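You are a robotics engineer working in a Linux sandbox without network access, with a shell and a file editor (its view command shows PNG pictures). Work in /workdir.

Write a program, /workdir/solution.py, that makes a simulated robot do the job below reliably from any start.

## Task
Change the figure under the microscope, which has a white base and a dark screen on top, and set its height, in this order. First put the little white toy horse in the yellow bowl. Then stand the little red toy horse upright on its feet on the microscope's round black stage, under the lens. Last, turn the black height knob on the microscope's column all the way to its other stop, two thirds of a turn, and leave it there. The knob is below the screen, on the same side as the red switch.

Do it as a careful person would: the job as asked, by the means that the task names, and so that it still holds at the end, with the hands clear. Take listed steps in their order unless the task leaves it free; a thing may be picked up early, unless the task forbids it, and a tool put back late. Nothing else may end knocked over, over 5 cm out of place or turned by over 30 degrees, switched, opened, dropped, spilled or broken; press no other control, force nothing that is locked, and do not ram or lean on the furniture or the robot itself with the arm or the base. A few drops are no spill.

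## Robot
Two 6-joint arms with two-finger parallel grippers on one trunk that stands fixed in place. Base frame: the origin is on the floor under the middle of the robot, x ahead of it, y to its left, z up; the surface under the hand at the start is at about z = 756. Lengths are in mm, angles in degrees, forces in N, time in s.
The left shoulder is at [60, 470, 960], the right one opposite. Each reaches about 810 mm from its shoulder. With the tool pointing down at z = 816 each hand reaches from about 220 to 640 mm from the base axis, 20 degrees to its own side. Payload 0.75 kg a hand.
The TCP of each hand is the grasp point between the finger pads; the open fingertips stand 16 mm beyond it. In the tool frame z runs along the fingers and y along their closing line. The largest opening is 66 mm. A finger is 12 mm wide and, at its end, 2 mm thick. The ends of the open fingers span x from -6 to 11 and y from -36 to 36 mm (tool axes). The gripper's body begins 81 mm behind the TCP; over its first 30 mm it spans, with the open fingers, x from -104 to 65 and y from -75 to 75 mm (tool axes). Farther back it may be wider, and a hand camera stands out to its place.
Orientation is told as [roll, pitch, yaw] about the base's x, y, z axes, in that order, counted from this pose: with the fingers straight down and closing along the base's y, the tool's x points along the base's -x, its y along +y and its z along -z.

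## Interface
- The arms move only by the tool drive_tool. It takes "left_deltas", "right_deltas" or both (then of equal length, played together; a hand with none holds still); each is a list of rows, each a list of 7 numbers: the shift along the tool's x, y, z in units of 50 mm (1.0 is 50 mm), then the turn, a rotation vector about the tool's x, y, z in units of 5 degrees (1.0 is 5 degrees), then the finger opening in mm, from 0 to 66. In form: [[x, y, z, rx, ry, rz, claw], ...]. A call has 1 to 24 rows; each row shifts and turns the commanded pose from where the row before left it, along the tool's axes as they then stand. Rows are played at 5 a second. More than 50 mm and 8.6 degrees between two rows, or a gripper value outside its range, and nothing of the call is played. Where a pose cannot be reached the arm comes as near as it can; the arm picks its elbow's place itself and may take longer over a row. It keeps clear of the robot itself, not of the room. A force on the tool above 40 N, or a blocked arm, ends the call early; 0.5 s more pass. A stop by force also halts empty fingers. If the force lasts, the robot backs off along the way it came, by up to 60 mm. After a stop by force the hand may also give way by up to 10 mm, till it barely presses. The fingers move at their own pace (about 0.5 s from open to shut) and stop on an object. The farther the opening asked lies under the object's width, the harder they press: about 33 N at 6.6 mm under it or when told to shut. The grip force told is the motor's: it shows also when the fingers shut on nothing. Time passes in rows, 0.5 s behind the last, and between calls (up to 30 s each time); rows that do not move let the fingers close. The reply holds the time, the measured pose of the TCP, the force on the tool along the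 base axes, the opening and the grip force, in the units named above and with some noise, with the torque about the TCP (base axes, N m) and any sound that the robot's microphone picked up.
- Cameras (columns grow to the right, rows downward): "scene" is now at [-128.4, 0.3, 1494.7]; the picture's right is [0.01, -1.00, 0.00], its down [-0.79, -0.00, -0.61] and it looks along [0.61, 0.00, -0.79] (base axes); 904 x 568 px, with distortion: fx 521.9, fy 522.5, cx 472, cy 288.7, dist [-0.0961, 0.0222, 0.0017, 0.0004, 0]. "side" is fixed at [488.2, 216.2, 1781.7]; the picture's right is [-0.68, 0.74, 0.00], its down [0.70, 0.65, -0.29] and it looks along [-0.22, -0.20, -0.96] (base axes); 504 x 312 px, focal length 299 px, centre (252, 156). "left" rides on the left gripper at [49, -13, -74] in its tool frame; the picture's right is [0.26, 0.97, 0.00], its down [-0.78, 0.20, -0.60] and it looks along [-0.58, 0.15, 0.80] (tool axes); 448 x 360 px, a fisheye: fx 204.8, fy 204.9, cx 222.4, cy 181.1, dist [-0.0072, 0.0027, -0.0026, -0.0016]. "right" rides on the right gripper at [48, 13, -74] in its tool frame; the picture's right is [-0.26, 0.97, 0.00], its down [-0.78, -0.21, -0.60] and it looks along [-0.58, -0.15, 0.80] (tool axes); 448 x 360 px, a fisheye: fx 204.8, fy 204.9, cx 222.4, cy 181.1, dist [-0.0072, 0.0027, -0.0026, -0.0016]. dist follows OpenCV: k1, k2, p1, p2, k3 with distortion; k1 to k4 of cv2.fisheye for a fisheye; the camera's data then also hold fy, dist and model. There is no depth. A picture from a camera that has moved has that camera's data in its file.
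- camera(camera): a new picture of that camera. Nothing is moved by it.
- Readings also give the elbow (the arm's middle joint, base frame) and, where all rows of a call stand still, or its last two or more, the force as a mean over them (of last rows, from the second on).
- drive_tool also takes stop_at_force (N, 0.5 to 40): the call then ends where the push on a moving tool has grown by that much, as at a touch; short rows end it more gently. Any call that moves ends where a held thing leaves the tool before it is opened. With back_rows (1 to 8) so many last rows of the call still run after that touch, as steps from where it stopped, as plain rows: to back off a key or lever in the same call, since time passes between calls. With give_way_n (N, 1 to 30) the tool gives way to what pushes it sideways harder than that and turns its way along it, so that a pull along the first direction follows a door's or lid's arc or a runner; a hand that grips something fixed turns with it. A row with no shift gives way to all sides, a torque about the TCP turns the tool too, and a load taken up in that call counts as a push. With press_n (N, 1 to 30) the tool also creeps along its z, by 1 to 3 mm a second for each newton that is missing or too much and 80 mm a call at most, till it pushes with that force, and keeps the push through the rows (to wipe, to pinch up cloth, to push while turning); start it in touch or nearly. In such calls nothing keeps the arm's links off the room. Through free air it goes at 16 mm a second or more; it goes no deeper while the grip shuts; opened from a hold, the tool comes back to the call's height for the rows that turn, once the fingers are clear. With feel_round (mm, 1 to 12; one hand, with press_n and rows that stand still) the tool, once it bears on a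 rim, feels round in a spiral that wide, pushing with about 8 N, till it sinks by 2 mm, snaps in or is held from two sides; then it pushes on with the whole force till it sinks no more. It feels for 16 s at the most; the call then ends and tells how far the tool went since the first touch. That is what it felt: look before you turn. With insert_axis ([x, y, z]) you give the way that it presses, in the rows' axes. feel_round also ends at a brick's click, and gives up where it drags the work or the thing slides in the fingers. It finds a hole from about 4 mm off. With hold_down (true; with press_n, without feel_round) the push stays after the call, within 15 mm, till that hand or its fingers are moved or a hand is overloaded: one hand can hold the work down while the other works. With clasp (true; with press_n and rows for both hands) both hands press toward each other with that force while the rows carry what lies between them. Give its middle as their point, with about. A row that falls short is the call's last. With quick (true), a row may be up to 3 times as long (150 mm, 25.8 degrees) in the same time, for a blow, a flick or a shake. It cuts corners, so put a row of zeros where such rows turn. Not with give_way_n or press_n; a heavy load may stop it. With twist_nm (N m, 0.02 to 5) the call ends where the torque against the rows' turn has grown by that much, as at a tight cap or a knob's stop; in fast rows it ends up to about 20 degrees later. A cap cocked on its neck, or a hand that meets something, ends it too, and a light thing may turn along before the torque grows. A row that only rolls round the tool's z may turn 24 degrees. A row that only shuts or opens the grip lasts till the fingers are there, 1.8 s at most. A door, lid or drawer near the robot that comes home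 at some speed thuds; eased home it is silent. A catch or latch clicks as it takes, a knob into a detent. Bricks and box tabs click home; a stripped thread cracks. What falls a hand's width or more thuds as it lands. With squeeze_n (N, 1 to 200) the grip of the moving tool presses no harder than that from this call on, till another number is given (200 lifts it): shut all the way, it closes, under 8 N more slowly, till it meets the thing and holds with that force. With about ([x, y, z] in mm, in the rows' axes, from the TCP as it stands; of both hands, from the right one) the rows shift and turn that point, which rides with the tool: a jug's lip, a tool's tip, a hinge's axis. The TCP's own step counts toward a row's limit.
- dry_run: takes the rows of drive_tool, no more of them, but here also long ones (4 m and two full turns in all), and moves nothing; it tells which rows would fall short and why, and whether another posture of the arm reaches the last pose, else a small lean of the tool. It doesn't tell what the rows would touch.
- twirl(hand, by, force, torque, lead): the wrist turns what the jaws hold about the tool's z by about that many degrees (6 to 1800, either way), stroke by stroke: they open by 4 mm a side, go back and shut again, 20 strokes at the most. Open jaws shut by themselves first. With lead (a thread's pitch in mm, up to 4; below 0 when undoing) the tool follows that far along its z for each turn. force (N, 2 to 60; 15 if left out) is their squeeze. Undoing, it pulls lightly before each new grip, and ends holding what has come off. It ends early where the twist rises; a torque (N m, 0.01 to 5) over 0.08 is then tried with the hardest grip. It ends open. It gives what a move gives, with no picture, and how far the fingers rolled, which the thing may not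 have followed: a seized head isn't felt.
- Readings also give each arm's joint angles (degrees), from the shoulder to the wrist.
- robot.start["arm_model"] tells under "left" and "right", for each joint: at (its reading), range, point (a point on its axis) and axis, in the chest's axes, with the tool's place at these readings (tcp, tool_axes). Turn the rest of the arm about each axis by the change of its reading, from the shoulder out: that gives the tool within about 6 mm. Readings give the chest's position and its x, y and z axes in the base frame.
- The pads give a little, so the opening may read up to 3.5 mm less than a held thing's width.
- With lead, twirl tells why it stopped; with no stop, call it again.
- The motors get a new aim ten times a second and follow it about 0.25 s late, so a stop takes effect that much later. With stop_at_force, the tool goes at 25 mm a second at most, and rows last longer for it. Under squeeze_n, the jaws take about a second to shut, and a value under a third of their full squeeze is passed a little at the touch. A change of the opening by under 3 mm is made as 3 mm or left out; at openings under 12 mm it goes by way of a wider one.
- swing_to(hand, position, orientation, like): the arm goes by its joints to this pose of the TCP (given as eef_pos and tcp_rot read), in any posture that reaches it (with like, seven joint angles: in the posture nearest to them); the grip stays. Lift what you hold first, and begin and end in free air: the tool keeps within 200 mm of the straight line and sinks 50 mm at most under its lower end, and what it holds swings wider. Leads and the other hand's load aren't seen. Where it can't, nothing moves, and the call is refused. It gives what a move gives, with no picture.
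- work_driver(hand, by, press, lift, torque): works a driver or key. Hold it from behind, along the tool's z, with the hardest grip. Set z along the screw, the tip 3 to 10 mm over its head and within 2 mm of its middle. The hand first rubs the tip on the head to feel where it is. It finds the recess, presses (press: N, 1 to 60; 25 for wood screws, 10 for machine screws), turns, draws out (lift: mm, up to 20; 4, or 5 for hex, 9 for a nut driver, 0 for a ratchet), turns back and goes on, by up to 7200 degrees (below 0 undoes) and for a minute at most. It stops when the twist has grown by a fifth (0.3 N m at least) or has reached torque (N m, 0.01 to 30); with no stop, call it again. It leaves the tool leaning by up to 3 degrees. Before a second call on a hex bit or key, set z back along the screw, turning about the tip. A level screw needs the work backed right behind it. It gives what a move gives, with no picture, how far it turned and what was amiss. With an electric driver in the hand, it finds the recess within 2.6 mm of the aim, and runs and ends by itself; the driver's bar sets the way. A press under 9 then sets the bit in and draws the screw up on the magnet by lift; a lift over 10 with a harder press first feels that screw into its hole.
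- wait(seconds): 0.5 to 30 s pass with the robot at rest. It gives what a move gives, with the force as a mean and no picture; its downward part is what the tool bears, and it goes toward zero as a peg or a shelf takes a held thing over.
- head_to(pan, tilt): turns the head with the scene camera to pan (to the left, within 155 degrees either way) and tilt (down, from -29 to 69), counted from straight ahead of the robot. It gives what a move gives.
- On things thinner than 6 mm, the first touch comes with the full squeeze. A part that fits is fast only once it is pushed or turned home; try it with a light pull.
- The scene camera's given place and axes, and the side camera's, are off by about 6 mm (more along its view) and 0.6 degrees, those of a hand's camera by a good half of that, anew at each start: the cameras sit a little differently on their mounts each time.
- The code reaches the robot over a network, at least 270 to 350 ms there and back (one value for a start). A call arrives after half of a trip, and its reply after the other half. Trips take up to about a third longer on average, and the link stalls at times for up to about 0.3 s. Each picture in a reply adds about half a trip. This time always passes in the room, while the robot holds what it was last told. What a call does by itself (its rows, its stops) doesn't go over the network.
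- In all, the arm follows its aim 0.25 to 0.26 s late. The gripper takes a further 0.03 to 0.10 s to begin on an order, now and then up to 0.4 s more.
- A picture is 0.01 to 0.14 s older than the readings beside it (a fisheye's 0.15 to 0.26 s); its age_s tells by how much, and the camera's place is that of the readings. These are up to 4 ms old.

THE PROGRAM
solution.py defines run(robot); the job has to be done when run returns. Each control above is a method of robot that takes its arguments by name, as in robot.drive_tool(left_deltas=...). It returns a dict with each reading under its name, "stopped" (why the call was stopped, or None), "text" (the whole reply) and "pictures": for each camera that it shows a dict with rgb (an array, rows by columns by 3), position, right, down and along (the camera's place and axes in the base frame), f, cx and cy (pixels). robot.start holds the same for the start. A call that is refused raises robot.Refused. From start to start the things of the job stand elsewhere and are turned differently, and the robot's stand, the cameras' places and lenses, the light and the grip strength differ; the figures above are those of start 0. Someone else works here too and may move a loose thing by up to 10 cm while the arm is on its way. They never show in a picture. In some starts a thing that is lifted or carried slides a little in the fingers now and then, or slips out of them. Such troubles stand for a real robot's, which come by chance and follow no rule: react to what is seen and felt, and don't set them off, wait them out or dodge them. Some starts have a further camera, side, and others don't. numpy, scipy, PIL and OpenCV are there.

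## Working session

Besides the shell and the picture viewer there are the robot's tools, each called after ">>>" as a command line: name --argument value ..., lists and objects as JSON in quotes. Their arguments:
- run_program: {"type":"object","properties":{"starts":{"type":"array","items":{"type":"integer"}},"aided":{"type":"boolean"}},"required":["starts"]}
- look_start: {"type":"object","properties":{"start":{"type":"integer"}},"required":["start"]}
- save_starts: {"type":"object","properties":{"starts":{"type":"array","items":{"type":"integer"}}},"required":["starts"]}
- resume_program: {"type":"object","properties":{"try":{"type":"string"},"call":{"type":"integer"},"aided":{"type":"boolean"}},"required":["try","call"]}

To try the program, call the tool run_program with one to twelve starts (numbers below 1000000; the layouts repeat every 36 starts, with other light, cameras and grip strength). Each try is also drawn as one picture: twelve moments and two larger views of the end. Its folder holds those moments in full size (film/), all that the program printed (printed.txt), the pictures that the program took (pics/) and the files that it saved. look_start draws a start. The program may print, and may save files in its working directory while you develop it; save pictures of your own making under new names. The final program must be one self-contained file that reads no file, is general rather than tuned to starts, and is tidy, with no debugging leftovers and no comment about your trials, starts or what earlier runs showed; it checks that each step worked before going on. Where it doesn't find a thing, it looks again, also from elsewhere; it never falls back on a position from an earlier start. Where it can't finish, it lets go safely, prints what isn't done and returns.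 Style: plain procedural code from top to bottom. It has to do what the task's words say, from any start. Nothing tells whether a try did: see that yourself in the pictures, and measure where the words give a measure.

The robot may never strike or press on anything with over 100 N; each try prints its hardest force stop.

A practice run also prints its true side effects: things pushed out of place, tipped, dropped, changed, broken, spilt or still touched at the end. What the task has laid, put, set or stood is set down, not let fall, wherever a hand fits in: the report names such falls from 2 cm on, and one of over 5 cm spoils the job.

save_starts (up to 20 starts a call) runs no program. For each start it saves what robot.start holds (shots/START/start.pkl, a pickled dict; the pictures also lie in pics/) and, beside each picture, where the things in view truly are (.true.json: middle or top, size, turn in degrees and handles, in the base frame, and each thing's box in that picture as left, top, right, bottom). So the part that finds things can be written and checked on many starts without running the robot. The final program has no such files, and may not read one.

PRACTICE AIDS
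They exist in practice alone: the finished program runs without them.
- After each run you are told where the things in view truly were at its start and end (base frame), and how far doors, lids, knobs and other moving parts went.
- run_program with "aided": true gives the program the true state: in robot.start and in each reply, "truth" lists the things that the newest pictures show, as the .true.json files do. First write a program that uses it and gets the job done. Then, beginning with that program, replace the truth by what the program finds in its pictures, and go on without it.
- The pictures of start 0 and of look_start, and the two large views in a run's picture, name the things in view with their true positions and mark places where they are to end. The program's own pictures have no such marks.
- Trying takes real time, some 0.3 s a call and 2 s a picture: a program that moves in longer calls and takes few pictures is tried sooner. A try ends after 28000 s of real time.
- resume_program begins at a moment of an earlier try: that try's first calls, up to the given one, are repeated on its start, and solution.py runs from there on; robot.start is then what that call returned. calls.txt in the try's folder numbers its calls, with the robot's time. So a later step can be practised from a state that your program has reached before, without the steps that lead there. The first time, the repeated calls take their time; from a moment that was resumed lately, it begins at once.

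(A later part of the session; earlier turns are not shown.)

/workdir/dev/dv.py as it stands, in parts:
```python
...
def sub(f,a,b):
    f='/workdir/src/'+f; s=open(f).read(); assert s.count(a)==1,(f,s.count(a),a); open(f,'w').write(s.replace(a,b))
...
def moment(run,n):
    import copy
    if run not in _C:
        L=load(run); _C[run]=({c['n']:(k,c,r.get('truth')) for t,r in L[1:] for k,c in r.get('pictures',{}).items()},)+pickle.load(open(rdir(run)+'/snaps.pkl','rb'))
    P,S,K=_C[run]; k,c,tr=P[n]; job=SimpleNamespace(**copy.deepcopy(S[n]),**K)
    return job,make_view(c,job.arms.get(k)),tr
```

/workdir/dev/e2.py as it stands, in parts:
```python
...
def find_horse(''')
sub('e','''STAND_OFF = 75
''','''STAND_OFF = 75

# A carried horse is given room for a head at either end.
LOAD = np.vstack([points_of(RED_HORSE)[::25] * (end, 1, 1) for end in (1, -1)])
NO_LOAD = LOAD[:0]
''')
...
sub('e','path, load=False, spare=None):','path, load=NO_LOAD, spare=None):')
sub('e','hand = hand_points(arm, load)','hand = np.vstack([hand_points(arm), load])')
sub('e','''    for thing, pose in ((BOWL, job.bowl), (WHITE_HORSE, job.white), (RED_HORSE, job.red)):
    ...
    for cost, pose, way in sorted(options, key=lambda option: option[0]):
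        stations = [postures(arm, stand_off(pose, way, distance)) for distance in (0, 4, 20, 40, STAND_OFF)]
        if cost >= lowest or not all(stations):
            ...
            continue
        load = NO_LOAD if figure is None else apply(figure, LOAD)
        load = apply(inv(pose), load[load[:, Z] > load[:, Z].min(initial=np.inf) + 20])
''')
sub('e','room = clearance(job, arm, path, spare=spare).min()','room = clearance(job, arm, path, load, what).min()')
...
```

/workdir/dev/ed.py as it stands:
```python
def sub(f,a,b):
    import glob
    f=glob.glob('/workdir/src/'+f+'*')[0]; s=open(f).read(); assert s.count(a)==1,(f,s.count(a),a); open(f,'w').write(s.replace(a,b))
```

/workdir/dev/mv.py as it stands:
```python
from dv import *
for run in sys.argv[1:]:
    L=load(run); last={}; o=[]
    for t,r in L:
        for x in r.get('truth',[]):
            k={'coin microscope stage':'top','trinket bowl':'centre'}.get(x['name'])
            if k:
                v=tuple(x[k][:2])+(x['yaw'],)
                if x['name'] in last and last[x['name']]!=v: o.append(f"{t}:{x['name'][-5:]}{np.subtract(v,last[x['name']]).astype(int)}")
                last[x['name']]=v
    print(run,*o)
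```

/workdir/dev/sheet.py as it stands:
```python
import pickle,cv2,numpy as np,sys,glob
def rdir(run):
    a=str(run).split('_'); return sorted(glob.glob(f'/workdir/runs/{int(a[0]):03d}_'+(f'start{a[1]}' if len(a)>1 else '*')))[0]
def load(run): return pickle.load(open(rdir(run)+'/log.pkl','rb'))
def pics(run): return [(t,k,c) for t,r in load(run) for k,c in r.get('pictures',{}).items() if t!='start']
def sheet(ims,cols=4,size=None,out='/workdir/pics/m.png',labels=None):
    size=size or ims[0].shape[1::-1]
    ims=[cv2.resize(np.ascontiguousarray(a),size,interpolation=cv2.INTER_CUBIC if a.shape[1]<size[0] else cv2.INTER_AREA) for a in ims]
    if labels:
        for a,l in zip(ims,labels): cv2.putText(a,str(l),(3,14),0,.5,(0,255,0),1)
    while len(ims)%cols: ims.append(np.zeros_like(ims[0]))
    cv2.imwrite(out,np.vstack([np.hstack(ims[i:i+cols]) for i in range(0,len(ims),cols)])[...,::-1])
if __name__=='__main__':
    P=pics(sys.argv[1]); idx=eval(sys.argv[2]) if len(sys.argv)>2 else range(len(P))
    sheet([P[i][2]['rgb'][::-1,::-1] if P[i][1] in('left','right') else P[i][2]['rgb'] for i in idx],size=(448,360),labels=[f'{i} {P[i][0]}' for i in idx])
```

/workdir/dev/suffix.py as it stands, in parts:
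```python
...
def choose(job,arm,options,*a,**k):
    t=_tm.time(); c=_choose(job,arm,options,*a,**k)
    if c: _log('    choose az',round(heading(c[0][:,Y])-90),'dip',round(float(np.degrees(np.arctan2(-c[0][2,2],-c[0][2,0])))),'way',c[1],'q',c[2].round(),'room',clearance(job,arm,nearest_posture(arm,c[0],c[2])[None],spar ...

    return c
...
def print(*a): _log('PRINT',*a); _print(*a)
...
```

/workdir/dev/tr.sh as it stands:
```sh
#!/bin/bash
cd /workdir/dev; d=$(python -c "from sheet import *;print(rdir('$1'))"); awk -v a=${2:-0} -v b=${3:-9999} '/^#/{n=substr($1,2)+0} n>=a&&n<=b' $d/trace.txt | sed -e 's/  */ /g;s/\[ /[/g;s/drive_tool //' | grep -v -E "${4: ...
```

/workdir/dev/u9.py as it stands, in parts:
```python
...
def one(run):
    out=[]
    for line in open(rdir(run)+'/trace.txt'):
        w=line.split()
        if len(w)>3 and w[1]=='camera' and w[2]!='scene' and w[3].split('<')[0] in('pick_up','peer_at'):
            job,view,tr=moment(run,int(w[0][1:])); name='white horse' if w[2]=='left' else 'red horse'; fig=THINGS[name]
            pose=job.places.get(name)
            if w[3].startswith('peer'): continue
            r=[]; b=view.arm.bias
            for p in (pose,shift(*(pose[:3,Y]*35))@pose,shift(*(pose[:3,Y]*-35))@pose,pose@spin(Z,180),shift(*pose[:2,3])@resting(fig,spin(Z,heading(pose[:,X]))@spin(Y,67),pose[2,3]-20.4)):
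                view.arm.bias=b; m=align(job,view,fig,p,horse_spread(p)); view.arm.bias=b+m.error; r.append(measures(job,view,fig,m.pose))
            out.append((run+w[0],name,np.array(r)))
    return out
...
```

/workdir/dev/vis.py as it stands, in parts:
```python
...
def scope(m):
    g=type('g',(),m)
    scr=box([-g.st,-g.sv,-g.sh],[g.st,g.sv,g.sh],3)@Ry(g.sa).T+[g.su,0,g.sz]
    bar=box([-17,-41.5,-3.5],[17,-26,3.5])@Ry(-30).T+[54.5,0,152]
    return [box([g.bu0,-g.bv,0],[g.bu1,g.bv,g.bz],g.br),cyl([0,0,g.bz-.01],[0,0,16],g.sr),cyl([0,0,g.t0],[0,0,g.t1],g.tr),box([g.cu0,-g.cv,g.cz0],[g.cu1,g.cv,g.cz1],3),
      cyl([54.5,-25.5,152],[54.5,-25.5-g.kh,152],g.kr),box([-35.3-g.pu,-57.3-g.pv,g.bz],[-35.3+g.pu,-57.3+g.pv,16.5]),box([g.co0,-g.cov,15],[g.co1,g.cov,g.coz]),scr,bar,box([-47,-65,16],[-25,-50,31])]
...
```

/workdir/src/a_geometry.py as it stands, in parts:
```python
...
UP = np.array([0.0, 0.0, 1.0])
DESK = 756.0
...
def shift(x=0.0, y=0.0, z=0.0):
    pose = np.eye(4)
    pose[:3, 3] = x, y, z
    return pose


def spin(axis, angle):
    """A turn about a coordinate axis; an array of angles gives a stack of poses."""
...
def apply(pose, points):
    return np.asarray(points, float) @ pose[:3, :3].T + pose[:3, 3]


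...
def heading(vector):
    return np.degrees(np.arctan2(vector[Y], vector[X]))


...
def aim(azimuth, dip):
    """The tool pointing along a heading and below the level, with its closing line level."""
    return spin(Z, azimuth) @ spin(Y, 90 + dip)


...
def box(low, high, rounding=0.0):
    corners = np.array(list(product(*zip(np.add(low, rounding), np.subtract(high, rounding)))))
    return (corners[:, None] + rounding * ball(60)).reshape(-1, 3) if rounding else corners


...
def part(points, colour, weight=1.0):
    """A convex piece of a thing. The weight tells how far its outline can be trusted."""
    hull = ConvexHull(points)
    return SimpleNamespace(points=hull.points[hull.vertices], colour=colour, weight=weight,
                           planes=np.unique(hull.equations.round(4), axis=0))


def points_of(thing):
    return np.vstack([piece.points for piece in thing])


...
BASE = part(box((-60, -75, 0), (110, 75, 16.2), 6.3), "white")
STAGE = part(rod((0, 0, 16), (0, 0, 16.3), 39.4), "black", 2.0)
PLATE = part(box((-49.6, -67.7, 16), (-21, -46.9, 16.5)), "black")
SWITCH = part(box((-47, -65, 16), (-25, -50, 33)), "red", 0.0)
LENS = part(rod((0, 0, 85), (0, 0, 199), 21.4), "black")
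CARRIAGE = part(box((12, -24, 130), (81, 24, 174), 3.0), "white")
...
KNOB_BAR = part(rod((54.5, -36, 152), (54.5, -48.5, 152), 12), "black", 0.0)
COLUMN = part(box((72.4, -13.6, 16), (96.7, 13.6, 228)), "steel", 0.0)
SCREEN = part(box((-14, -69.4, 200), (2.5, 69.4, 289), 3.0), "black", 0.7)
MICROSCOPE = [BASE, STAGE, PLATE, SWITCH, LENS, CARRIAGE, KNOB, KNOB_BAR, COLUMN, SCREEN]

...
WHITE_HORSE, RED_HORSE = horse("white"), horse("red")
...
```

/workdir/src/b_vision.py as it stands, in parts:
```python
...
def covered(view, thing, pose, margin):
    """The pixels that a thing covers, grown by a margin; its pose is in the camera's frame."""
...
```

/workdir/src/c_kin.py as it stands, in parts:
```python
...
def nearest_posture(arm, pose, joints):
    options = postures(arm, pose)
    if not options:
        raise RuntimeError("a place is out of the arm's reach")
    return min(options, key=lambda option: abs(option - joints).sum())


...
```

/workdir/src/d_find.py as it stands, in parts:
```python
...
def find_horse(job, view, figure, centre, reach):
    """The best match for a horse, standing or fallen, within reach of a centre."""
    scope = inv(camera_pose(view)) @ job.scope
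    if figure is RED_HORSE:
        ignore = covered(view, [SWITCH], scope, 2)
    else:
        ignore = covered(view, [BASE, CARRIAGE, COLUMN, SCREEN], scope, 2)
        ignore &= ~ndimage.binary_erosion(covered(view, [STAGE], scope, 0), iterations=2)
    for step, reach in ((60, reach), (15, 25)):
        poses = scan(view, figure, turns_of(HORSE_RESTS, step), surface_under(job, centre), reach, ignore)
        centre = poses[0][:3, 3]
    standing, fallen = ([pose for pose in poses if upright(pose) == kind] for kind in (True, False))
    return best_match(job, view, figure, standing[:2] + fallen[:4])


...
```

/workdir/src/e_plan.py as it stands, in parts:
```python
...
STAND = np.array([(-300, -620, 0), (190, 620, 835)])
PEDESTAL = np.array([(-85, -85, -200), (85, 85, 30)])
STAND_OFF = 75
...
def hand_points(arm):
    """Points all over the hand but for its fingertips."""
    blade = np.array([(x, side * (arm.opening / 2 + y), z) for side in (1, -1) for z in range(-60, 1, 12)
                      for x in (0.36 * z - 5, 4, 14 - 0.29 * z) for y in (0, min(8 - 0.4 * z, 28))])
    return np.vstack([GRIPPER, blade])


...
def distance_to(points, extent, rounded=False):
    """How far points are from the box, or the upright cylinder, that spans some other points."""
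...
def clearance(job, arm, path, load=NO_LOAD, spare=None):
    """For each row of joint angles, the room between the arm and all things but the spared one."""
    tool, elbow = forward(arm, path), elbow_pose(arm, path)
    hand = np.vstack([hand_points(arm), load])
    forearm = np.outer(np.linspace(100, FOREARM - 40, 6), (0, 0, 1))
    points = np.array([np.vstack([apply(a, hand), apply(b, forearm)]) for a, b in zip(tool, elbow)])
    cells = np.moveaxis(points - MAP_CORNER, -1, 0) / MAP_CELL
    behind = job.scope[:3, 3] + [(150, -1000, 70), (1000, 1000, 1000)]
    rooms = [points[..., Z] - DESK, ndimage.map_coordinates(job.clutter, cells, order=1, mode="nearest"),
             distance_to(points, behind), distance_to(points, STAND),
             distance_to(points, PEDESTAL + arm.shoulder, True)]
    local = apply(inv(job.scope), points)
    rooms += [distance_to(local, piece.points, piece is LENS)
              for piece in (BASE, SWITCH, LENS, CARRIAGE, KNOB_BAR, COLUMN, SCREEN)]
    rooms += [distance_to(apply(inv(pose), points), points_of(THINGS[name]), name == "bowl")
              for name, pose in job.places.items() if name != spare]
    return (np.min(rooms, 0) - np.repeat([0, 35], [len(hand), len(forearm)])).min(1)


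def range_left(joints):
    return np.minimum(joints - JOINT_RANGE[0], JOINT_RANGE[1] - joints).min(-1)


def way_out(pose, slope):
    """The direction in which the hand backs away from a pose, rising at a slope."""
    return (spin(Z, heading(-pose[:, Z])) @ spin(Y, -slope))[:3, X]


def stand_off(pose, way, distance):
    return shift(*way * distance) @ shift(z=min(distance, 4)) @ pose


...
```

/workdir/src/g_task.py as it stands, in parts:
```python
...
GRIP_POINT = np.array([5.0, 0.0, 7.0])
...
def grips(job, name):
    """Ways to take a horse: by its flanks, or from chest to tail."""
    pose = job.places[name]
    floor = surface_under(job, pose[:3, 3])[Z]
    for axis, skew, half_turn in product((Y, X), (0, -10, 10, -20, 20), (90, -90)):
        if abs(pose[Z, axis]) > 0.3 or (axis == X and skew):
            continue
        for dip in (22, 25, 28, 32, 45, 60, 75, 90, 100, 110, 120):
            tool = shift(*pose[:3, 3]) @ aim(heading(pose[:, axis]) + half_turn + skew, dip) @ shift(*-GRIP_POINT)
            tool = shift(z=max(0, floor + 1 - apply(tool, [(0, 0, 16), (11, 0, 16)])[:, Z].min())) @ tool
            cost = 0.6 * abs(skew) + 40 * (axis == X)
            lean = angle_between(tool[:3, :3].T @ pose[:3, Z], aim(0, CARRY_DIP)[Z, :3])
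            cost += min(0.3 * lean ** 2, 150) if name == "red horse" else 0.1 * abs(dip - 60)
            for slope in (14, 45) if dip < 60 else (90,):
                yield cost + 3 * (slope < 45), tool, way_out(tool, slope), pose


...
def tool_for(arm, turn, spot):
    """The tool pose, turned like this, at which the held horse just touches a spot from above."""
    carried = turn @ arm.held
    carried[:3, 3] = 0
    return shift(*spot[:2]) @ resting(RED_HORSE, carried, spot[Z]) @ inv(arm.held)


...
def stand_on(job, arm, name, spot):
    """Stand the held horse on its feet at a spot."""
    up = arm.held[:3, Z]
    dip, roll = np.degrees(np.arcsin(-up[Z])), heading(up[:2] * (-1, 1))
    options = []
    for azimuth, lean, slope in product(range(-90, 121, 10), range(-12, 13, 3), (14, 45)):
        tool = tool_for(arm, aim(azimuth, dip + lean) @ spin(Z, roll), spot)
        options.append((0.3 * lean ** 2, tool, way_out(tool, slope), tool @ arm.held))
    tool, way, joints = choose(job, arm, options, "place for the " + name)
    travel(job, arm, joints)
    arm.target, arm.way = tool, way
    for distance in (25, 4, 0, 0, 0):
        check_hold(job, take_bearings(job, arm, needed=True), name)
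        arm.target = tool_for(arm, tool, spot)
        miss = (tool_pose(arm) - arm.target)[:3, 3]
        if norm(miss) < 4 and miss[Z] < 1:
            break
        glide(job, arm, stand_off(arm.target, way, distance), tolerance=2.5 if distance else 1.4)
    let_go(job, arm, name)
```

```bash
cd /workdir/dev; python - <<'E'
from ed import sub
sub('e','''STAND_OFF = 75

# A carried horse is given room for a head at either end.
LOAD = np.vstack([points_of(RED_HORSE)[::25] * (end, 1, 1) for end in (1, -1)])
NO_LOAD = LOAD[:0]
''','''STAND_OFF = 75
LOAD = points_of(RED_HORSE)[::13]
NO_LOAD = LOAD[:0]
''')
sub('e','''    """For each row of joint angles, the room between the arm and all things but the spared one."""''','''    """For each row of joint angles, the room round the arm and its load.

    What the hand is going for can be spared; the load may then also touch the ground.
    """''')
sub('e','''    rooms = [points[..., Z] - DESK, ndimage.map_coordinates(job.clutter, cells, order=1, mode="nearest"),
             distance_to(points, behind), distance_to(points, STAND),
             distance_to(points, PEDESTAL + arm.shoulder, True)]
    local = apply(inv(job.scope), points)
    rooms += [distance_to(local, piece.points, piece is LENS)
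              for piece in (BASE, SWITCH, LENS, CARRIAGE, KNOB_BAR, COLUMN, SCREEN)]''','''    local = apply(inv(job.scope), points)
    ground = np.minimum(local[..., Z], distance_to(local, BASE.points))
    ground[:, :len(load)] += 20 * bool(spare)
    rooms = [ground, ndimage.map_coordinates(job.clutter, cells, order=1, mode="nearest"),
             distance_to(points, behind), distance_to(points, STAND),
             distance_to(points, PEDESTAL + arm.shoulder, True)]
    rooms += [distance_to(local, piece.points, piece is LENS)
              for piece in (SWITCH, LEVER, LENS, CARRIAGE, KNOB_BAR, COLUMN, SCREEN)]''')
sub('e','np.vstack([hand_points(arm), load])','np.vstack([load, hand_points(arm)])')
sub('e','''        load = NO_LOAD if figure is None else apply(figure, LOAD)
        load = apply(inv(pose), load[load[:, Z] > load[:, Z].min(initial=np.inf) + 20])
''','''        load = NO_LOAD if figure is None else apply(inv(pose) @ figure, LOAD)
''')
sub('e','for distance in (0, 4, 20, 40, STAND_OFF)]','for distance in STATIONS]')
sub('e','STAND_OFF = 75\n','STAND_OFF = 75\nSTATIONS = (0, 4, 18, 32, 46, 60, STAND_OFF)\n')
sub('a','''SWITCH = part(box((-47, -65, 16), (-25, -50, 33)), "red", 0.0)''','''SWITCH = part(box((-46, -64, 16), (-26, -50, 24)), "red", 0.0)
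LEVER = part(box((-44, -63, 24), (-33, -51, 34)), "red", 0.0)''')
sub('a','[BASE, STAGE, PLATE, SWITCH, LENS,','[BASE, STAGE, PLATE, SWITCH, LEVER, LENS,')
sub('d','covered(view, [SWITCH], scope, 2)','covered(view, [SWITCH, LEVER], scope, 3)')
sub('g','for slope in (14, 45) if dip < 60 else (90,):','for slope in (14, 30, 45) if dip < 60 else (90,):')
sub('g','product(range(-90, 121, 10), range(-12, 13, 3), (14, 45))','product(range(-90, 121, 5), range(-12, 13, 2), (12, 30))')
E
cat > u11.py <<'E'
from dv import *
job,view,tr=moment('17_1100',7)
base=job.scope.copy(); job.clutter=job.clutter*0+200
def rep(arm,c,fig,what):
    path=np.array([nearest_posture(arm,stand_off(c[0],c[1],d),c[2]) for d in STATIONS]); load=apply(fig,LOAD)
    return f"az {heading(c[0][:,Y])-90:.0f} dip {np.degrees(np.arctan2(-c[0][2,2],-c[0][2,0])):.0f} sl {np.degrees(np.arcsin(c[1][2])):.0f} {clearance(job,arm,path,load,what).round().astype(int)} rng {range_left(path).min():.0f}"
for sx,sy in product((391,441,491),(-77,-27,23)):
    job.scope=shift(sx,sy,756)@spin(Z,-29.6); job.places={}; o=[]
    arm=job.arms['right']; arm.opening=40.
    for flip in (0,180):
        arm.held=inv(aim(0,31)@shift(*-GRIP_POINT))@spin(Z,flip); spot=apply(job.scope,16*UP); options=[]
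        for az,lean,sl in product(range(-90,121,5),range(-12,13,2),(12,30)):
            tool=tool_for(arm,aim(az,31+lean),spot); options.append((.3*lean**2,tool,way_out(tool,sl),tool@arm.held))
        t=time.time()
        try: o.append(rep(arm,choose(job,arm,options,'x'),arm.held,'x'))
        except RuntimeError: o.append('none')
    arm=job.arms['left']; arm.opening=44.
    job.places={'bowl':shift(sx-48,sy+180,756),'white horse':shift(sx,sy,792.4)@spin(Z,90)}
    try: c=choose(job,arm,grips(job,'white horse'),'white horse'); o.append(rep(arm,c,inv(c[0])@job.places['white horse'],'white horse'))
    except RuntimeError: o.append('none')
    print(sx,sy,' | '.join(o).replace('  ',' '),round(time.time()-t,1))
E
python u11.py
```

```text
391 -77 az 0 dip 31 sl 12 [12 14 14 12 11 15 15] rng 28 | az 0 dip 31 sl 12 [12 14 14 12 12 15 16] rng 28 | az -70 dip 32 sl 45 [ 5 4 6 8 12 5 14] rng 23 3.0
391 -27 az 0 dip 31 sl 12 [12 14 14 12 11 15 15] rng 23 | az 0 dip 31 sl 12 [12 14 14 12 12 15 16] rng 23 | az -70 dip 32 sl 45 [ 5 4 6 8 12 5 14] rng 28 2.8
391 23 az 0 dip 31 sl 12 [12 14 14 12 11 15 15] rng 15 | az 0 dip 31 sl 12 [12 14 14 12 12 15 16] rng 15 | az 0 dip 32 sl 30 [ 9 11 13 14 17 18 25] rng 22 3.3
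441 -77 az 0 dip 31 sl 12 [12 14 14 12 11 15 15] rng 26 | az 0 dip 31 sl 12 [12 14 14 12 12 15 16] rng 26 | az -70 dip 32 sl 45 [ 5 4 6 8 12 5 14] rng 18 3.0
441 -27 az 0 dip 31 sl 12 [12 14 14 12 11 15 15] rng 20 | az 0 dip 31 sl 12 [12 14 14 12 12 15 16] rng 20 | az -70 dip 32 sl 45 [ 5 4 6 8 12 5 14] rng 24 2.8
441 23 az 0 dip 31 sl 12 [12 14 14 12 11 15 15] rng 12 | az 0 dip 31 sl 12 [12 14 14 12 12 15 16] rng 12 | az 0 dip 32 sl 30 [ 9 11 13 14 17 18 25] rng 20 3.0
491 -77 az 0 dip 31 sl 12 [12 14 14 12 11 15 15] rng 23 | az 0 dip 31 sl 12 [12 14 14 12 12 15 16] rng 23 | az -70 dip 32 sl 45 [ 5 4 6 8 12 5 14] rng 13 2.6
491 -27 az 0 dip 31 sl 12 [12 14 14 12 11 15 15] rng 16 | az 0 dip 31 sl 12 [12 14 14 12 12 15 16] rng 16 | az -70 dip 32 sl 45 [ 5 4 6 8 12 5 14] rng 19 2.5
491 23 az 5 dip 31 sl 12 [11 11 13 13 11 10 10] rng 11 | az 0 dip 31 sl 12 [12 14 14 12 12 15 16] rng 8 | az 0 dip 32 sl 30 [ 9 11 13 14 17 18 25] rng 16 2.7
```

```bash
cd /workdir/dev; ./tr.sh 17_1822 24 40 'truth \[412|miss|route|align<best|fit check|camera' | cut -c1-120 | sed 's/<put_[a-z_<]*//;s/fit take_bearings<take_bearings//' | awk '/park/{exit} {print}'; python mv.py 17_1822;  ./tr.sh 17_1822 75 100 'truth|miss|route' | grep -B7 PRINT | cut -c1-120
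```

```text
#24 glide<withdraw<pick_up 5 t 73.9 [500.4, -16.9, 802.1] q [38 55 76 -76 -35 53] F [2 -2 -3] Mz -0.05 gap 1
#25 glide<withdraw<pick_up 12 t 77.3 [485.6, 54.2, 821.7] q [32 45 94 -72 -42 42] F [7 -3 -3] Mz 0.03 gap 15
 truth [477.0, 50.0, 819.0] 93.0 1 [796.0, 842.0]
 fit align<find_bowl BOWL 87 [0.6 1.5 0. 0. 0. 0. 0. 0. 0. 0. 0. 0. ]
 choose az -105 dip 55 way [0. 0. 1.] q [19. 26. 96. -140. -62. 73.] room [35.8] 0.0 s
#27 travel 21 t 83.7 [452.2, 210.3, 880.1] q [19 26 96 -139 -60 72] F [-7 1 -3] Mz 0.08 gap 15.9 10.3 
 truth [444.0, 212.0, 875.0] 66.0 29 [843.0, 908.0]
  MICROSCOPE 75 [0.1 -0. -0.2 0.1 0.1 -0.3]
  MICROSCOPE 75 [0. 0.1 -0.2 0.2 0.1 -0.4]
 HELD [447.1 219. 875.2] yaw 66 tilt 30 in tool [5.8 -0.2 7.9] 
 fit align BOWL 98 [0.3 3. 0. 0. 0. 0. 0.2 0.1 -0.1 0.4 0.5 -0.5]
#29 glide 8 t 92.9 [455.4, 215.4, 850.4] q [19 30 97 -137 -57 68] F [-2 0 -1] Mz -0.05 gap 15.9 9.0 
#30 glide 5 t 94.8 [453.0, 216.2, 849.2] q [19 30 97 -138 -57 69] F [1 0 -1] Mz -0.06 gap 15.9 9.6 
 truth [445.0, 217.0, 845.0] 66.0 30 [812.0, 878.0]
  MICROSCOPE 68 [-0. 0.1 0. 0.1 0.1 0.1]
  MICROSCOPE 29 [3.8 0.2 1.8 -3.1 -8.3 -5.8]
 HELD [448.9 222.5 844.6] yaw 66 tilt 30 in tool [6. -0.2 7.5] 
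 fit align BOWL 97 [1.1 -2.9 0. 0. 0. 0. -0. -0. -0. 0.3 0.1 -0.1]
#32 glide 10 t 99.8 [453.0, 212.8, 797.5] q [19 36 97 -134 -52 64] F [9 -2 -1] Mz 0.05 gap 15.9 9.4 
#33 set_fingers<let_go 2 t 101.5 [453.4, 212.9, 797.4] q [19 36 97 -134 -52 64] F [9 -2 -2] Mz -0.03 gap
#34 set_fingers<let_go 2 t 103.0 [453.3, 213.2, 797.2] q [19 36 97 -135 -52 64] F [2 0 -2] Mz -0.12 gap 
#35 glide<withdraw<let_go 5 t 104.9 [451.6, 214.1, 798.7] q [19 36 97 -135 -53 64] F [-2 0 -4] Mz -0.05 gap
#36 glide<withdraw<let_go 5 t 106.8 [453.7, 213.2, 801.9] q [19 36 97 -135 -53 64] F [3 0 -2] Mz -0.07 gap 
#37 glide<withdraw<let_go 12 t 110.0 [455.1, 212.8, 877.6] q [19 27 95 -140 -61 73] F [4 -1 -2] Mz 0.03 gap
 truth [447.0, 226.0, 786.0] 72.0 0 [763.0, 808.0]
  MICROSCOPE 94 [-0.1 0.1 0. -0.1 -0.1 0. ]
17_1822 27 follow: bowl[1 4 3] 101 persist:stage[1 0 0]
 fit align<best_match RED_HORSE 77 [-0.2 -0.2 0. 0. 0. -0.9 -0. 0. 0. -0.1 0. 0.1]
 BEST [490.2 -21. 794.6] yaw -172 tilt 0 0.86
#80 travel<turn_knob 24 t 231.7 [537.0, -166.8, 951.5] q [29 26 116 -14 -50 -26] F [-3 0 -11] Mz 0.09 gap 33.1 0.0 
#81 travel<turn_knob 20 t 236.5 [483.5, -139.2, 899.4] q [25 34 117 -41 -63 15] F [6 2 -2] Mz -0.02 gap 33.1 0.0 
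#82 camera right turn_knob
 fit take_bearings<take_bearings MICROSCOPE 74 [1. 0.5 0.3 2.1 -0.4 2.9]
 fit take_bearings<take_bearings MICROSCOPE 73 [1.6 0.9 0.8 4.2 -1.3 1.4]
PRINT turn_knob: the microscope is not where it was expected
```

```bash
cd /workdir; wc -l src/*.py; cat src/a_geometry.py src/b_vision.py
```

```text
  155 src/a_geometry.py
  252 src/b_vision.py
   68 src/c_kin.py
  137 src/d_find.py
  150 src/e_plan.py
  115 src/f_move.py
  166 src/g_task.py
  123 src/h_steps.py
 1166 total
"""Swap the toy horse under the microscope, then turn the height knob to its other stop.

Things are found by matching the outlines of simple solid models to the pictures. The head
camera finds them roughly. The hand cameras then tell where they are relative to the fingers,
which also corrects the arms' readings. Poses are 4 x 4 matrices, in mm and degrees.
"""
from itertools import product
from types import SimpleNamespace

import cv2
import numpy as np
from numpy.linalg import inv, norm
from scipy import ndimage
from scipy.spatial import ConvexHull
from scipy.spatial.transform import Rotation

X, Y, Z = 0, 1, 2
UP = np.array([0.0, 0.0, 1.0])
DESK = 756.0


# ---------------------------------------------------------------- geometry

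def shift(x=0.0, y=0.0, z=0.0):
    pose = np.eye(4)
    pose[:3, 3] = x, y, z
    return pose


def spin(axis, angle):
    """A turn about a coordinate axis; an array of angles gives a stack of poses."""
    angle = np.radians(angle)
    i, j = (axis + 1) % 3, (axis + 2) % 3
    pose = np.zeros(np.shape(angle) + (4, 4)) + np.eye(4)
    pose[..., i, i] = pose[..., j, j] = np.cos(angle)
    pose[..., j, i], pose[..., i, j] = np.sin(angle), -np.sin(angle)
    return pose


def nudge(step):
    """The pose for a step of six numbers: a shift and a rotation vector."""
    pose = shift(*step[:3])
    pose[:3, :3] = cv2.Rodrigues(np.radians(step[3:]))[0]
    return pose


def step_between(a, b):
    """The step that leads from pose a to pose b, in the axes of a."""
    change = inv(a) @ b
    return np.r_[change[:3, 3], Rotation.from_matrix(change[:3, :3]).as_rotvec(degrees=True)]


def apply(pose, points):
    return np.asarray(points, float) @ pose[:3, :3].T + pose[:3, 3]


def unit(vectors):
    return vectors / (norm(vectors, axis=-1, keepdims=True) + 1e-12)


def heading(vector):
    return np.degrees(np.arctan2(vector[Y], vector[X]))


def angle_between(a, b):
    return np.degrees(np.arctan2(norm(np.cross(a, b)), np.dot(a, b)))


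def aim(azimuth, dip):
    """The tool pointing along a heading and below the level, with its closing line level."""
    return spin(Z, azimuth) @ spin(Y, 90 + dip)


# ---------------------------------------------------------------- models

def ball(count):
    index = np.arange(count) + 0.5
    height, angle = 1 - 2 * index / count, index * np.pi * (3 - np.sqrt(5))
    radius = np.sqrt(1 - height ** 2)
    return np.c_[radius * np.cos(angle), radius * np.sin(angle), height]


def box(low, high, rounding=0.0):
    corners = np.array(list(product(*zip(np.add(low, rounding), np.subtract(high, rounding)))))
    return (corners[:, None] + rounding * ball(60)).reshape(-1, 3) if rounding else corners


def ring(centre, radius, axis=(0, 0, 1), count=40):
    first = unit(np.cross(axis, (1, 0, 0)))
    second = unit(np.cross(axis, first))
    angle = np.linspace(0, 2 * np.pi, count, endpoint=False)[:, None]
    return centre + radius * (np.cos(angle) * first + np.sin(angle) * second)


def rod(a, b, radius):
    return np.vstack([ring(end, radius, np.subtract(b, a)) for end in (a, b)])


def part(points, colour, weight=1.0):
    """A convex piece of a thing. The weight tells how far its outline can be trusted."""
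    hull = ConvexHull(points)
    return SimpleNamespace(points=hull.points[hull.vertices], colour=colour, weight=weight,
                           planes=np.unique(hull.equations.round(4), axis=0))


def points_of(thing):
    return np.vstack([piece.points for piece in thing])


def horse(colour):
    """A toy horse about the middle of its body, with x toward its head."""
    pieces = [ball(400) * (20, 8.4, 8.8),
              rod((15.2, 0, 3), (20.7, 0, 16.6), 3.5),
              ball(200) * (7.1, 4.2, 4.3) + (24.9, 0, 20.3)]
    pieces += [rod((x, y, -20.4), (x, y, -4), 2.8) for x in (-12.9, 12.9) for y in (-5.5, 5.5)]
    return [part(points, colour) for points in pieces]


def fingers(gap):
    """Blade, knuckle and slider of both fingers, in the tool frame."""
    blade = np.array([(10.5, 0.5, 16), (0.8, 0.1, 15.7), (10.5, 1.5, 16), (0.8, 1.1, 15.7),
                      (-25.3, 7.3, -57), (-25.3, 20, -57), (22.4, 24.8, -40.4),
                      (22.4, 6, -40.4), (22.4, 7, -60)])
    pieces = [(blade, 1.0), (rod((19.8, 6, -50.8), (19.8, 25.7, -50.8), 10), 0.2),
              (box((-17, 7, -80), (22, 29, -59)), 0.0)]
    return [part((points + (0, gap / 2, 0)) * (1, side, 1), "slate", weight)
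            for side in (1, -1) for points, weight in pieces]


# The microscope's frame lies on the desk under the lens, with x toward the column.
STAGE_HEIGHT = 16.0
BASE = part(box((-60, -75, 0), (110, 75, 16.2), 6.3), "white")
STAGE = part(rod((0, 0, 16), (0, 0, 16.3), 39.4), "black", 2.0)
PLATE = part(box((-49.6, -67.7, 16), (-21, -46.9, 16.5)), "black")
SWITCH = part(box((-46, -64, 16), (-26, -50, 24)), "red", 0.0)
LEVER = part(box((-44, -63, 24), (-33, -51, 34)), "red", 0.0)
LENS = part(rod((0, 0, 85), (0, 0, 199), 21.4), "black")
CARRIAGE = part(box((12, -24, 130), (81, 24, 174), 3.0), "white")
KNOB = part(rod((54.5, -25.5, 152), (54.5, -32.5, 152), 15.4), "black", 2.0)
KNOB_BAR = part(rod((54.5, -36, 152), (54.5, -48.5, 152), 12), "black", 0.0)
COLUMN = part(box((72.4, -13.6, 16), (96.7, 13.6, 228)), "steel", 0.0)
SCREEN = part(box((-14, -69.4, 200), (2.5, 69.4, 289), 3.0), "black", 0.7)
MICROSCOPE = [BASE, STAGE, PLATE, SWITCH, LEVER, LENS, CARRIAGE, KNOB, KNOB_BAR, COLUMN, SCREEN]

BOWL_FLOOR = 8.0
BOWL = [part(np.vstack([ring((0, 0, z), radius) for z, radius in
                        ((0, 23), (10, 33), (25, 48), (40, 53), (51, 54.5))]), "yellow")]
BOWL_INSIDE = [part(rod((0, 0, BOWL_FLOOR), (0, 0, 35), 28), "yellow")]
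WHITE_HORSE, RED_HORSE = horse("white"), horse("red")
THINGS = {"bowl": BOWL, "white horse": WHITE_HORSE, "red horse": RED_HORSE}

# A horse rests on its feet, on either side, on its nose or on its tail.
HORSE_RESTS = [np.eye(4), spin(X, 90), spin(X, -90), spin(Y, 67), spin(Y, -77)]


# ---------------------------------------------------------------- pictures

def pixels(view, points):
    """Where points, given in the camera's frame, fall in the picture."""
    lens = view.picture
    k = lens.get("dist", np.zeros(5))
    x, y, z = np.moveaxis(points, -1, 0)
    if lens.get("model") == "fisheye":
        radius = np.hypot(x, y) + 1e-9
        angle = np.arctan2(radius, z)
        scale = angle * np.polyval([k[3], k[2], k[1], k[0], 1], angle ** 2) / radius
        u, v = x * scale, y * scale
    else:
        x, y = x / z, y / z
        square = x * x + y * y
        scale = np.polyval([k[4], k[1], k[0], 1], square)
        u = x * scale + 2 * k[2] * x * y + k[3] * (square + 2 * x * x)
        v = y * scale + 2 * k[3] * x * y + k[2] * (square + 2 * y * y)
    return np.stack([lens["f"] * u + lens["cx"], lens.get("fy", lens["f"]) * v + lens["cy"]], -1)


def sample(image, at):
    return ndimage.map_coordinates(image, [at[..., 1], at[..., 0]], order=1, mode="nearest")


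def shades(rgb):
    """For each colour, an image in which things of that colour stand out brightly."""
    red, green, blue = cv2.split(cv2.GaussianBlur(rgb.astype(np.float32) / 255, (0, 0), 0.8))
    light = np.sqrt(0.15 * red + 0.3 * green + 0.55 * blue)
    hue = (np.minimum(red, green) - blue) / (abs(np.maximum(red, green) - blue) + 0.06)
    return {"white": light, "black": -light, "slate": 0.3 * blue - 1.8 * red,
            "red": np.clip((red - 1.6 * green + 0.6 * blue) / (red + 0.1), 0.15, 0.6),
            "yellow": np.maximum(hue * np.sqrt(green), 0.25)}


def outline(view, points, spacing=3.0):
    """Points every few pixels along the outline of a convex piece, in the camera's frame."""
    rays = unit(points)
    middle = unit(rays.mean(0))
    for _ in range(20):
        farthest = rays[np.argmin(rays @ middle)]
        if farthest @ middle > 0.2:
            break
        middle = unit(middle + 0.15 * farthest)
    across = unit(np.cross(middle, (0.3, 0.9, 0.1)))
    flat = rays @ np.c_[across, np.cross(middle, across)] / np.maximum(rays @ middle, 0.02)[:, None]
    corners = cv2.convexHull(np.float32(1000 * flat), returnPoints=False)[:, 0]
    corners = np.r_[corners, corners[0]]
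    run = np.r_[0, np.cumsum(norm(np.diff(rays[corners], axis=0), axis=1))] * view.picture["f"]
    stops = np.linspace(0, run[-1], max(12, int(run[-1] / spacing)), endpoint=False)
    return np.stack([np.interp(stops, run, column) for column in points[corners].T], 1)


def covered(view, thing, pose, margin):
    """The pixels that a thing covers, grown by a margin; its pose is in the camera's frame."""
    mask = np.zeros(view.picture["rgb"].shape[:2], np.uint8)
    for piece in thing:
        border = pixels(view, outline(view, apply(pose, piece.points)))
        cv2.fillPoly(mask, [np.int32(np.clip(border, -5000, 5000).round())], 1)
    return cv2.dilate(mask, np.ones((2 * margin + 1, 2 * margin + 1), np.uint8)) > 0


def make_view(picture, arm=None):
    """A picture with its shades and the mask of the pixels that show the room."""
    pose = shift(*picture["position"])
    axes = np.transpose([picture["right"], picture["down"], picture["along"]])
    pose[:3, :3] = Rotation.from_matrix(axes).as_matrix()
    view = SimpleNamespace(picture=picture, pose=pose, arm=arm, shades=shades(picture["rgb"]))
    view.free = np.zeros(picture["rgb"].shape[:2], np.float32)
    view.free[3:-3, 3:-3] = 1
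    if picture.get("model") == "fisheye":
        row, column = np.indices(view.free.shape)
        view.free[np.hypot(column - picture["cx"], row - picture["cy"]) > 1.05 * picture["f"]] = 0
    if arm:
        view.joints = nearest_posture(arm, pose @ inv(arm.mount), arm.joints)
        view.free[covered(view, fingers(arm.gap), inv(arm.eye), 4)] = 0
    return view


def camera_pose(view, error=0.0):
    """Where the camera truly is; a hand camera's place depends on the arm's joint errors."""
    if not view.arm:
        return view.pose
    return forward(view.arm, view.joints + view.arm.bias + error) @ view.arm.eye


# ---------------------------------------------------------------- matching models to pictures

def entry(piece, pose, points):
    """How far along the lines of sight to the points a piece begins: 1 is at the point."""
    local = inv(pose)
    normals, offsets = piece.planes[:, :3], piece.planes[:, 3]
    slope = points @ local[:3, :3].T @ normals.T + 1e-12
    crossing = -(normals @ local[:3, 3] + offsets) / slope
    near = np.where(slope < 0, crossing, 0).max(1)
    far = np.where(slope > 0, crossing, np.inf).min(1)
    return np.where(near < far, near, np.inf)


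def visible_edges(view, things, poses):
    """The outline points that are neither hidden nor seen against their own colour."""
    placed = [(owner, piece) for owner, thing in enumerate(things) for piece in thing]
    rows = []
    for owner, piece in placed:
        if not piece.weight:
            continue
        points = outline(view, apply(poses[owner], piece.points))
        at = pixels(view, points)
        normals = unit(np.roll(at, -1, 0) - np.roll(at, 1, 0))[:, ::-1] * (1, -1)
        nearest, alike = np.full(len(at), np.inf), np.zeros(len(at), bool)
        for other_owner, other in placed:
            if other is not piece:
                depth = entry(other, poses[other_owner], points)
                alike[depth < nearest] = other.colour == piece.colour
                nearest = np.minimum(nearest, depth)
        shown = (unit(points)[:, Z] > 0.3) & (nearest > 0.985) & ~alike
        labels = np.tile([owner, list(view.shades).index(piece.colour), piece.weight], (len(at), 1))
        rows.append(np.c_[apply(inv(poses[owner]), points), normals, labels][shown])
    rows = np.vstack(rows)
    return SimpleNamespace(points=rows[:, :3], normal=rows[:, 3:5], owner=rows[:, 5].astype(int),
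                           shade=rows[:, 6].astype(int), weight=rows[:, 7])


def edge_model(view, things, place, guess):
    """The visible edges for a guess, with their pixels and how these move with the guess."""
    edges = visible_edges(view, things, place(guess))
    trials = []
    for change in np.vstack([0 * guess, np.eye(len(guess))]):
        poses = np.array(place(guess + 1e-3 * change))[edges.owner]
        seen = np.einsum("nij,nj->ni", poses[:, :3, :3], edges.points) + poses[:, :3, 3]
        trials.append(pixels(view, seen))
    edges.at, edges.scale = trials[0], view.picture["f"] / norm(seen, axis=1)
    edges.slope = (np.stack(trials[1:], -1) - trials[0][..., None]) / 1e-3
    return edges


def shades_at(view, edges, at):
    """For each edge, the values of its own shade at a row of pixels."""
    values = np.zeros(at.shape[:2])
    for index, image in enumerate(view.shades.values()):
        values[edges.shade == index] = sample(image, at[edges.shade == index])
    return values


def find_edges(view, edges, radius):
    """For each model edge, the distance along its normal to the picture's edge, and its contrast."""
    steps = np.arange(-radius - 1.5, radius + 1.6, 0.5)
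    line = edges.at[:, None] + steps[:, None] * edges.normal[:, None]
    profile = shades_at(view, edges, line)
    drop = (profile[:, :-4] - profile[:, 4:]) * (sample(view.free, line[:, 2:-2]) > 0.9)
    before, here, after = drop[:, :-2], drop[:, 1:-1], drop[:, 2:]
    peaks = np.where((here >= before) & (here >= after) & (before * after > 0), here, 0)
    exact = steps[3:-3] + 0.25 * (after - before) / np.maximum(2 * here - before - after, 1e-6)
    best = np.arange(len(line)), (peaks * np.exp(-(steps[3:-3] / radius) ** 2)).argmax(1)
    return np.clip(exact[best], -radius, radius), peaks[best]


def support_of(view, edges):
    """The share of the first thing's outline along which the picture has an edge."""
    across = np.maximum(1.5, 1.2 * edges.scale)[:, None] * edges.normal
    along = across[:, ::-1] * (1, -1)
    shade = shades_at(view, edges, edges.at[:, None] + np.stack([across, -across, along, -along], 1))
    step, drift = abs(shade[:, 0] - shade[:, 1]), abs(shade[:, 2] - shade[:, 3])
    own = edges.owner == 0
    shown = own & (sample(view.free, edges.at) > 0.9)
    return (shown & (step > 0.02) & (drift < 0.7 * step)).sum() / max(shown.sum(), own.sum() / 3 + 5)


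def rough_fit(view, edges, guess, scatter):
    """Breed random guesses toward the one whose outlines lie on the most edges."""
    random = np.random.default_rng(0)
    smooth = np.array([cv2.GaussianBlur(image, (0, 0), 1.5) for image in view.shades.values()])
    down, right = np.gradient(smooth, axis=(1, 2)) * view.free
    trials = guess + scatter * random.normal(size=(6000, len(guess)))
    for scatter in scatter * np.array([0.4, 0.2, 0.1, 0.05]):
        at = edges.at + np.tensordot(trials - guess, edges.slope, (1, 2))
        column, row = np.moveaxis(np.clip(at + 0.5, 0, np.flip(view.free.shape) - 1).astype(int), -1, 0)
        drop = -(right[edges.shade, row, column] * edges.normal[:, 0]
                 + down[edges.shade, row, column] * edges.normal[:, 1])
        score = np.clip(drop / 0.04, -0.3, 1) @ edges.weight - 0.5 * (trials ** 2).sum(1)
        best = trials[np.argsort(-score)[:50]]
        trials = np.vstack([best, best.repeat(40, 0) + scatter * random.normal(size=(2000, len(guess)))])
    return best[0]


def fit(view, things, place, spread):
    """Find the errors for which the things' outlines match the picture.

    place(errors) gives the things' poses in the camera's frame, and spread the errors' likely
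    sizes. Returns the errors and the support that the picture gives to the first thing.
    """
    def scaled(guess):
        return place(guess * spread)

    guess = np.zeros(len(spread))
    for scatter in (1.2, 0.3):
        guess = rough_fit(view, edge_model(view, things, scaled, guess), guess, scatter)
    for radius in (8, 6, 4, 3, 2.5, 2.5):
        edges = edge_model(view, things, scaled, guess)
        distance, contrast = find_edges(view, edges, radius)
        slope = np.einsum("ni,nik->nk", edges.normal, edges.slope)
        trust = edges.weight * np.clip(contrast / 0.1, 0, 1) ** 2
        change = 0 * guess
        for _ in range(5):
            weighted = slope.T * trust / (1 + ((distance - slope @ change) * 3 / radius) ** 2) ** 2
            change = np.linalg.solve(weighted @ slope + 2 * np.eye(len(guess)),
                                     weighted @ distance - 2 * guess)
        guess = guess + change
    return guess * spread, support_of(view, edge_model(view, things, scaled, guess))


def moved(pose, step):
    """A pose shifted along, and turned in place about, the base's axes."""
    return shift(*pose[:3, 3]) @ nudge(step) @ shift(*-pose[:3, 3]) @ pose


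def resting(thing, turn, height):
    """The pose in which a thing, turned like this, lies on a level surface."""
    return shift(z=height - apply(turn, points_of(thing))[:, Z].min()) @ turn


def scan(view, thing, turns, centre, reach, ignore=False):
    """Slide a thing's silhouette over the level surface round a centre.

    Returns the best pose for each of the turns, the best of all first.
    """
    camera = camera_pose(view)
    eye = camera[:3, 3]
    cell = np.clip(norm(eye - centre) / view.picture["f"], 1, 2) * (1 + (reach > 100))
    poses = [shift(*centre[:2]) @ resting(thing, turn, centre[Z]) for turn in turns]

    def shadow(points):
        return (eye + (points - eye) * (centre[Z] - eye[Z]) / (points[:, 2:] - eye[Z]) - centre)[:, :2] / cell

    half = int(min(150, 5 + max(abs(shadow(apply(pose, points_of(thing)))).max() for pose in poses)))
    line = cell * np.arange(-half - int(reach / cell), half + int(reach / cell) + 1)
    at = pixels(view, apply(inv(camera), centre + np.stack(np.meshgrid(line, line, 0), -1)[:, :, 0]))
    valid = sample(view.free * np.logical_not(ignore), at)
    top = sample(view.shades[thing[0].colour], at) * valid
    blur = 0.12 * np.ptp(points_of(thing), axis=0).max() / cell
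    top -= valid * cv2.GaussianBlur(top, (0, 0), blur) / (cv2.GaussianBlur(valid, (0, 0), blur) + 1e-3)
    found = []
    for pose in poses:
        template = np.zeros((2 * half + 1, 2 * half + 1), np.uint8)
        for piece in thing:
            corners = cv2.convexHull(np.int32(16 * (shadow(apply(pose, piece.points)) + half)))
            cv2.fillConvexPoly(template, corners, int(piece.colour == thing[0].colour), shift=4)
        _, score, _, spot = cv2.minMaxLoc(cv2.matchTemplate(top, np.float32(template), cv2.TM_CCORR))
        found.append((score / np.sqrt(template.sum() + 1), shift(*line[np.add(spot, half)]) @ pose))
    return [pose for _, pose in sorted(found, key=lambda item: -item[0])]
```

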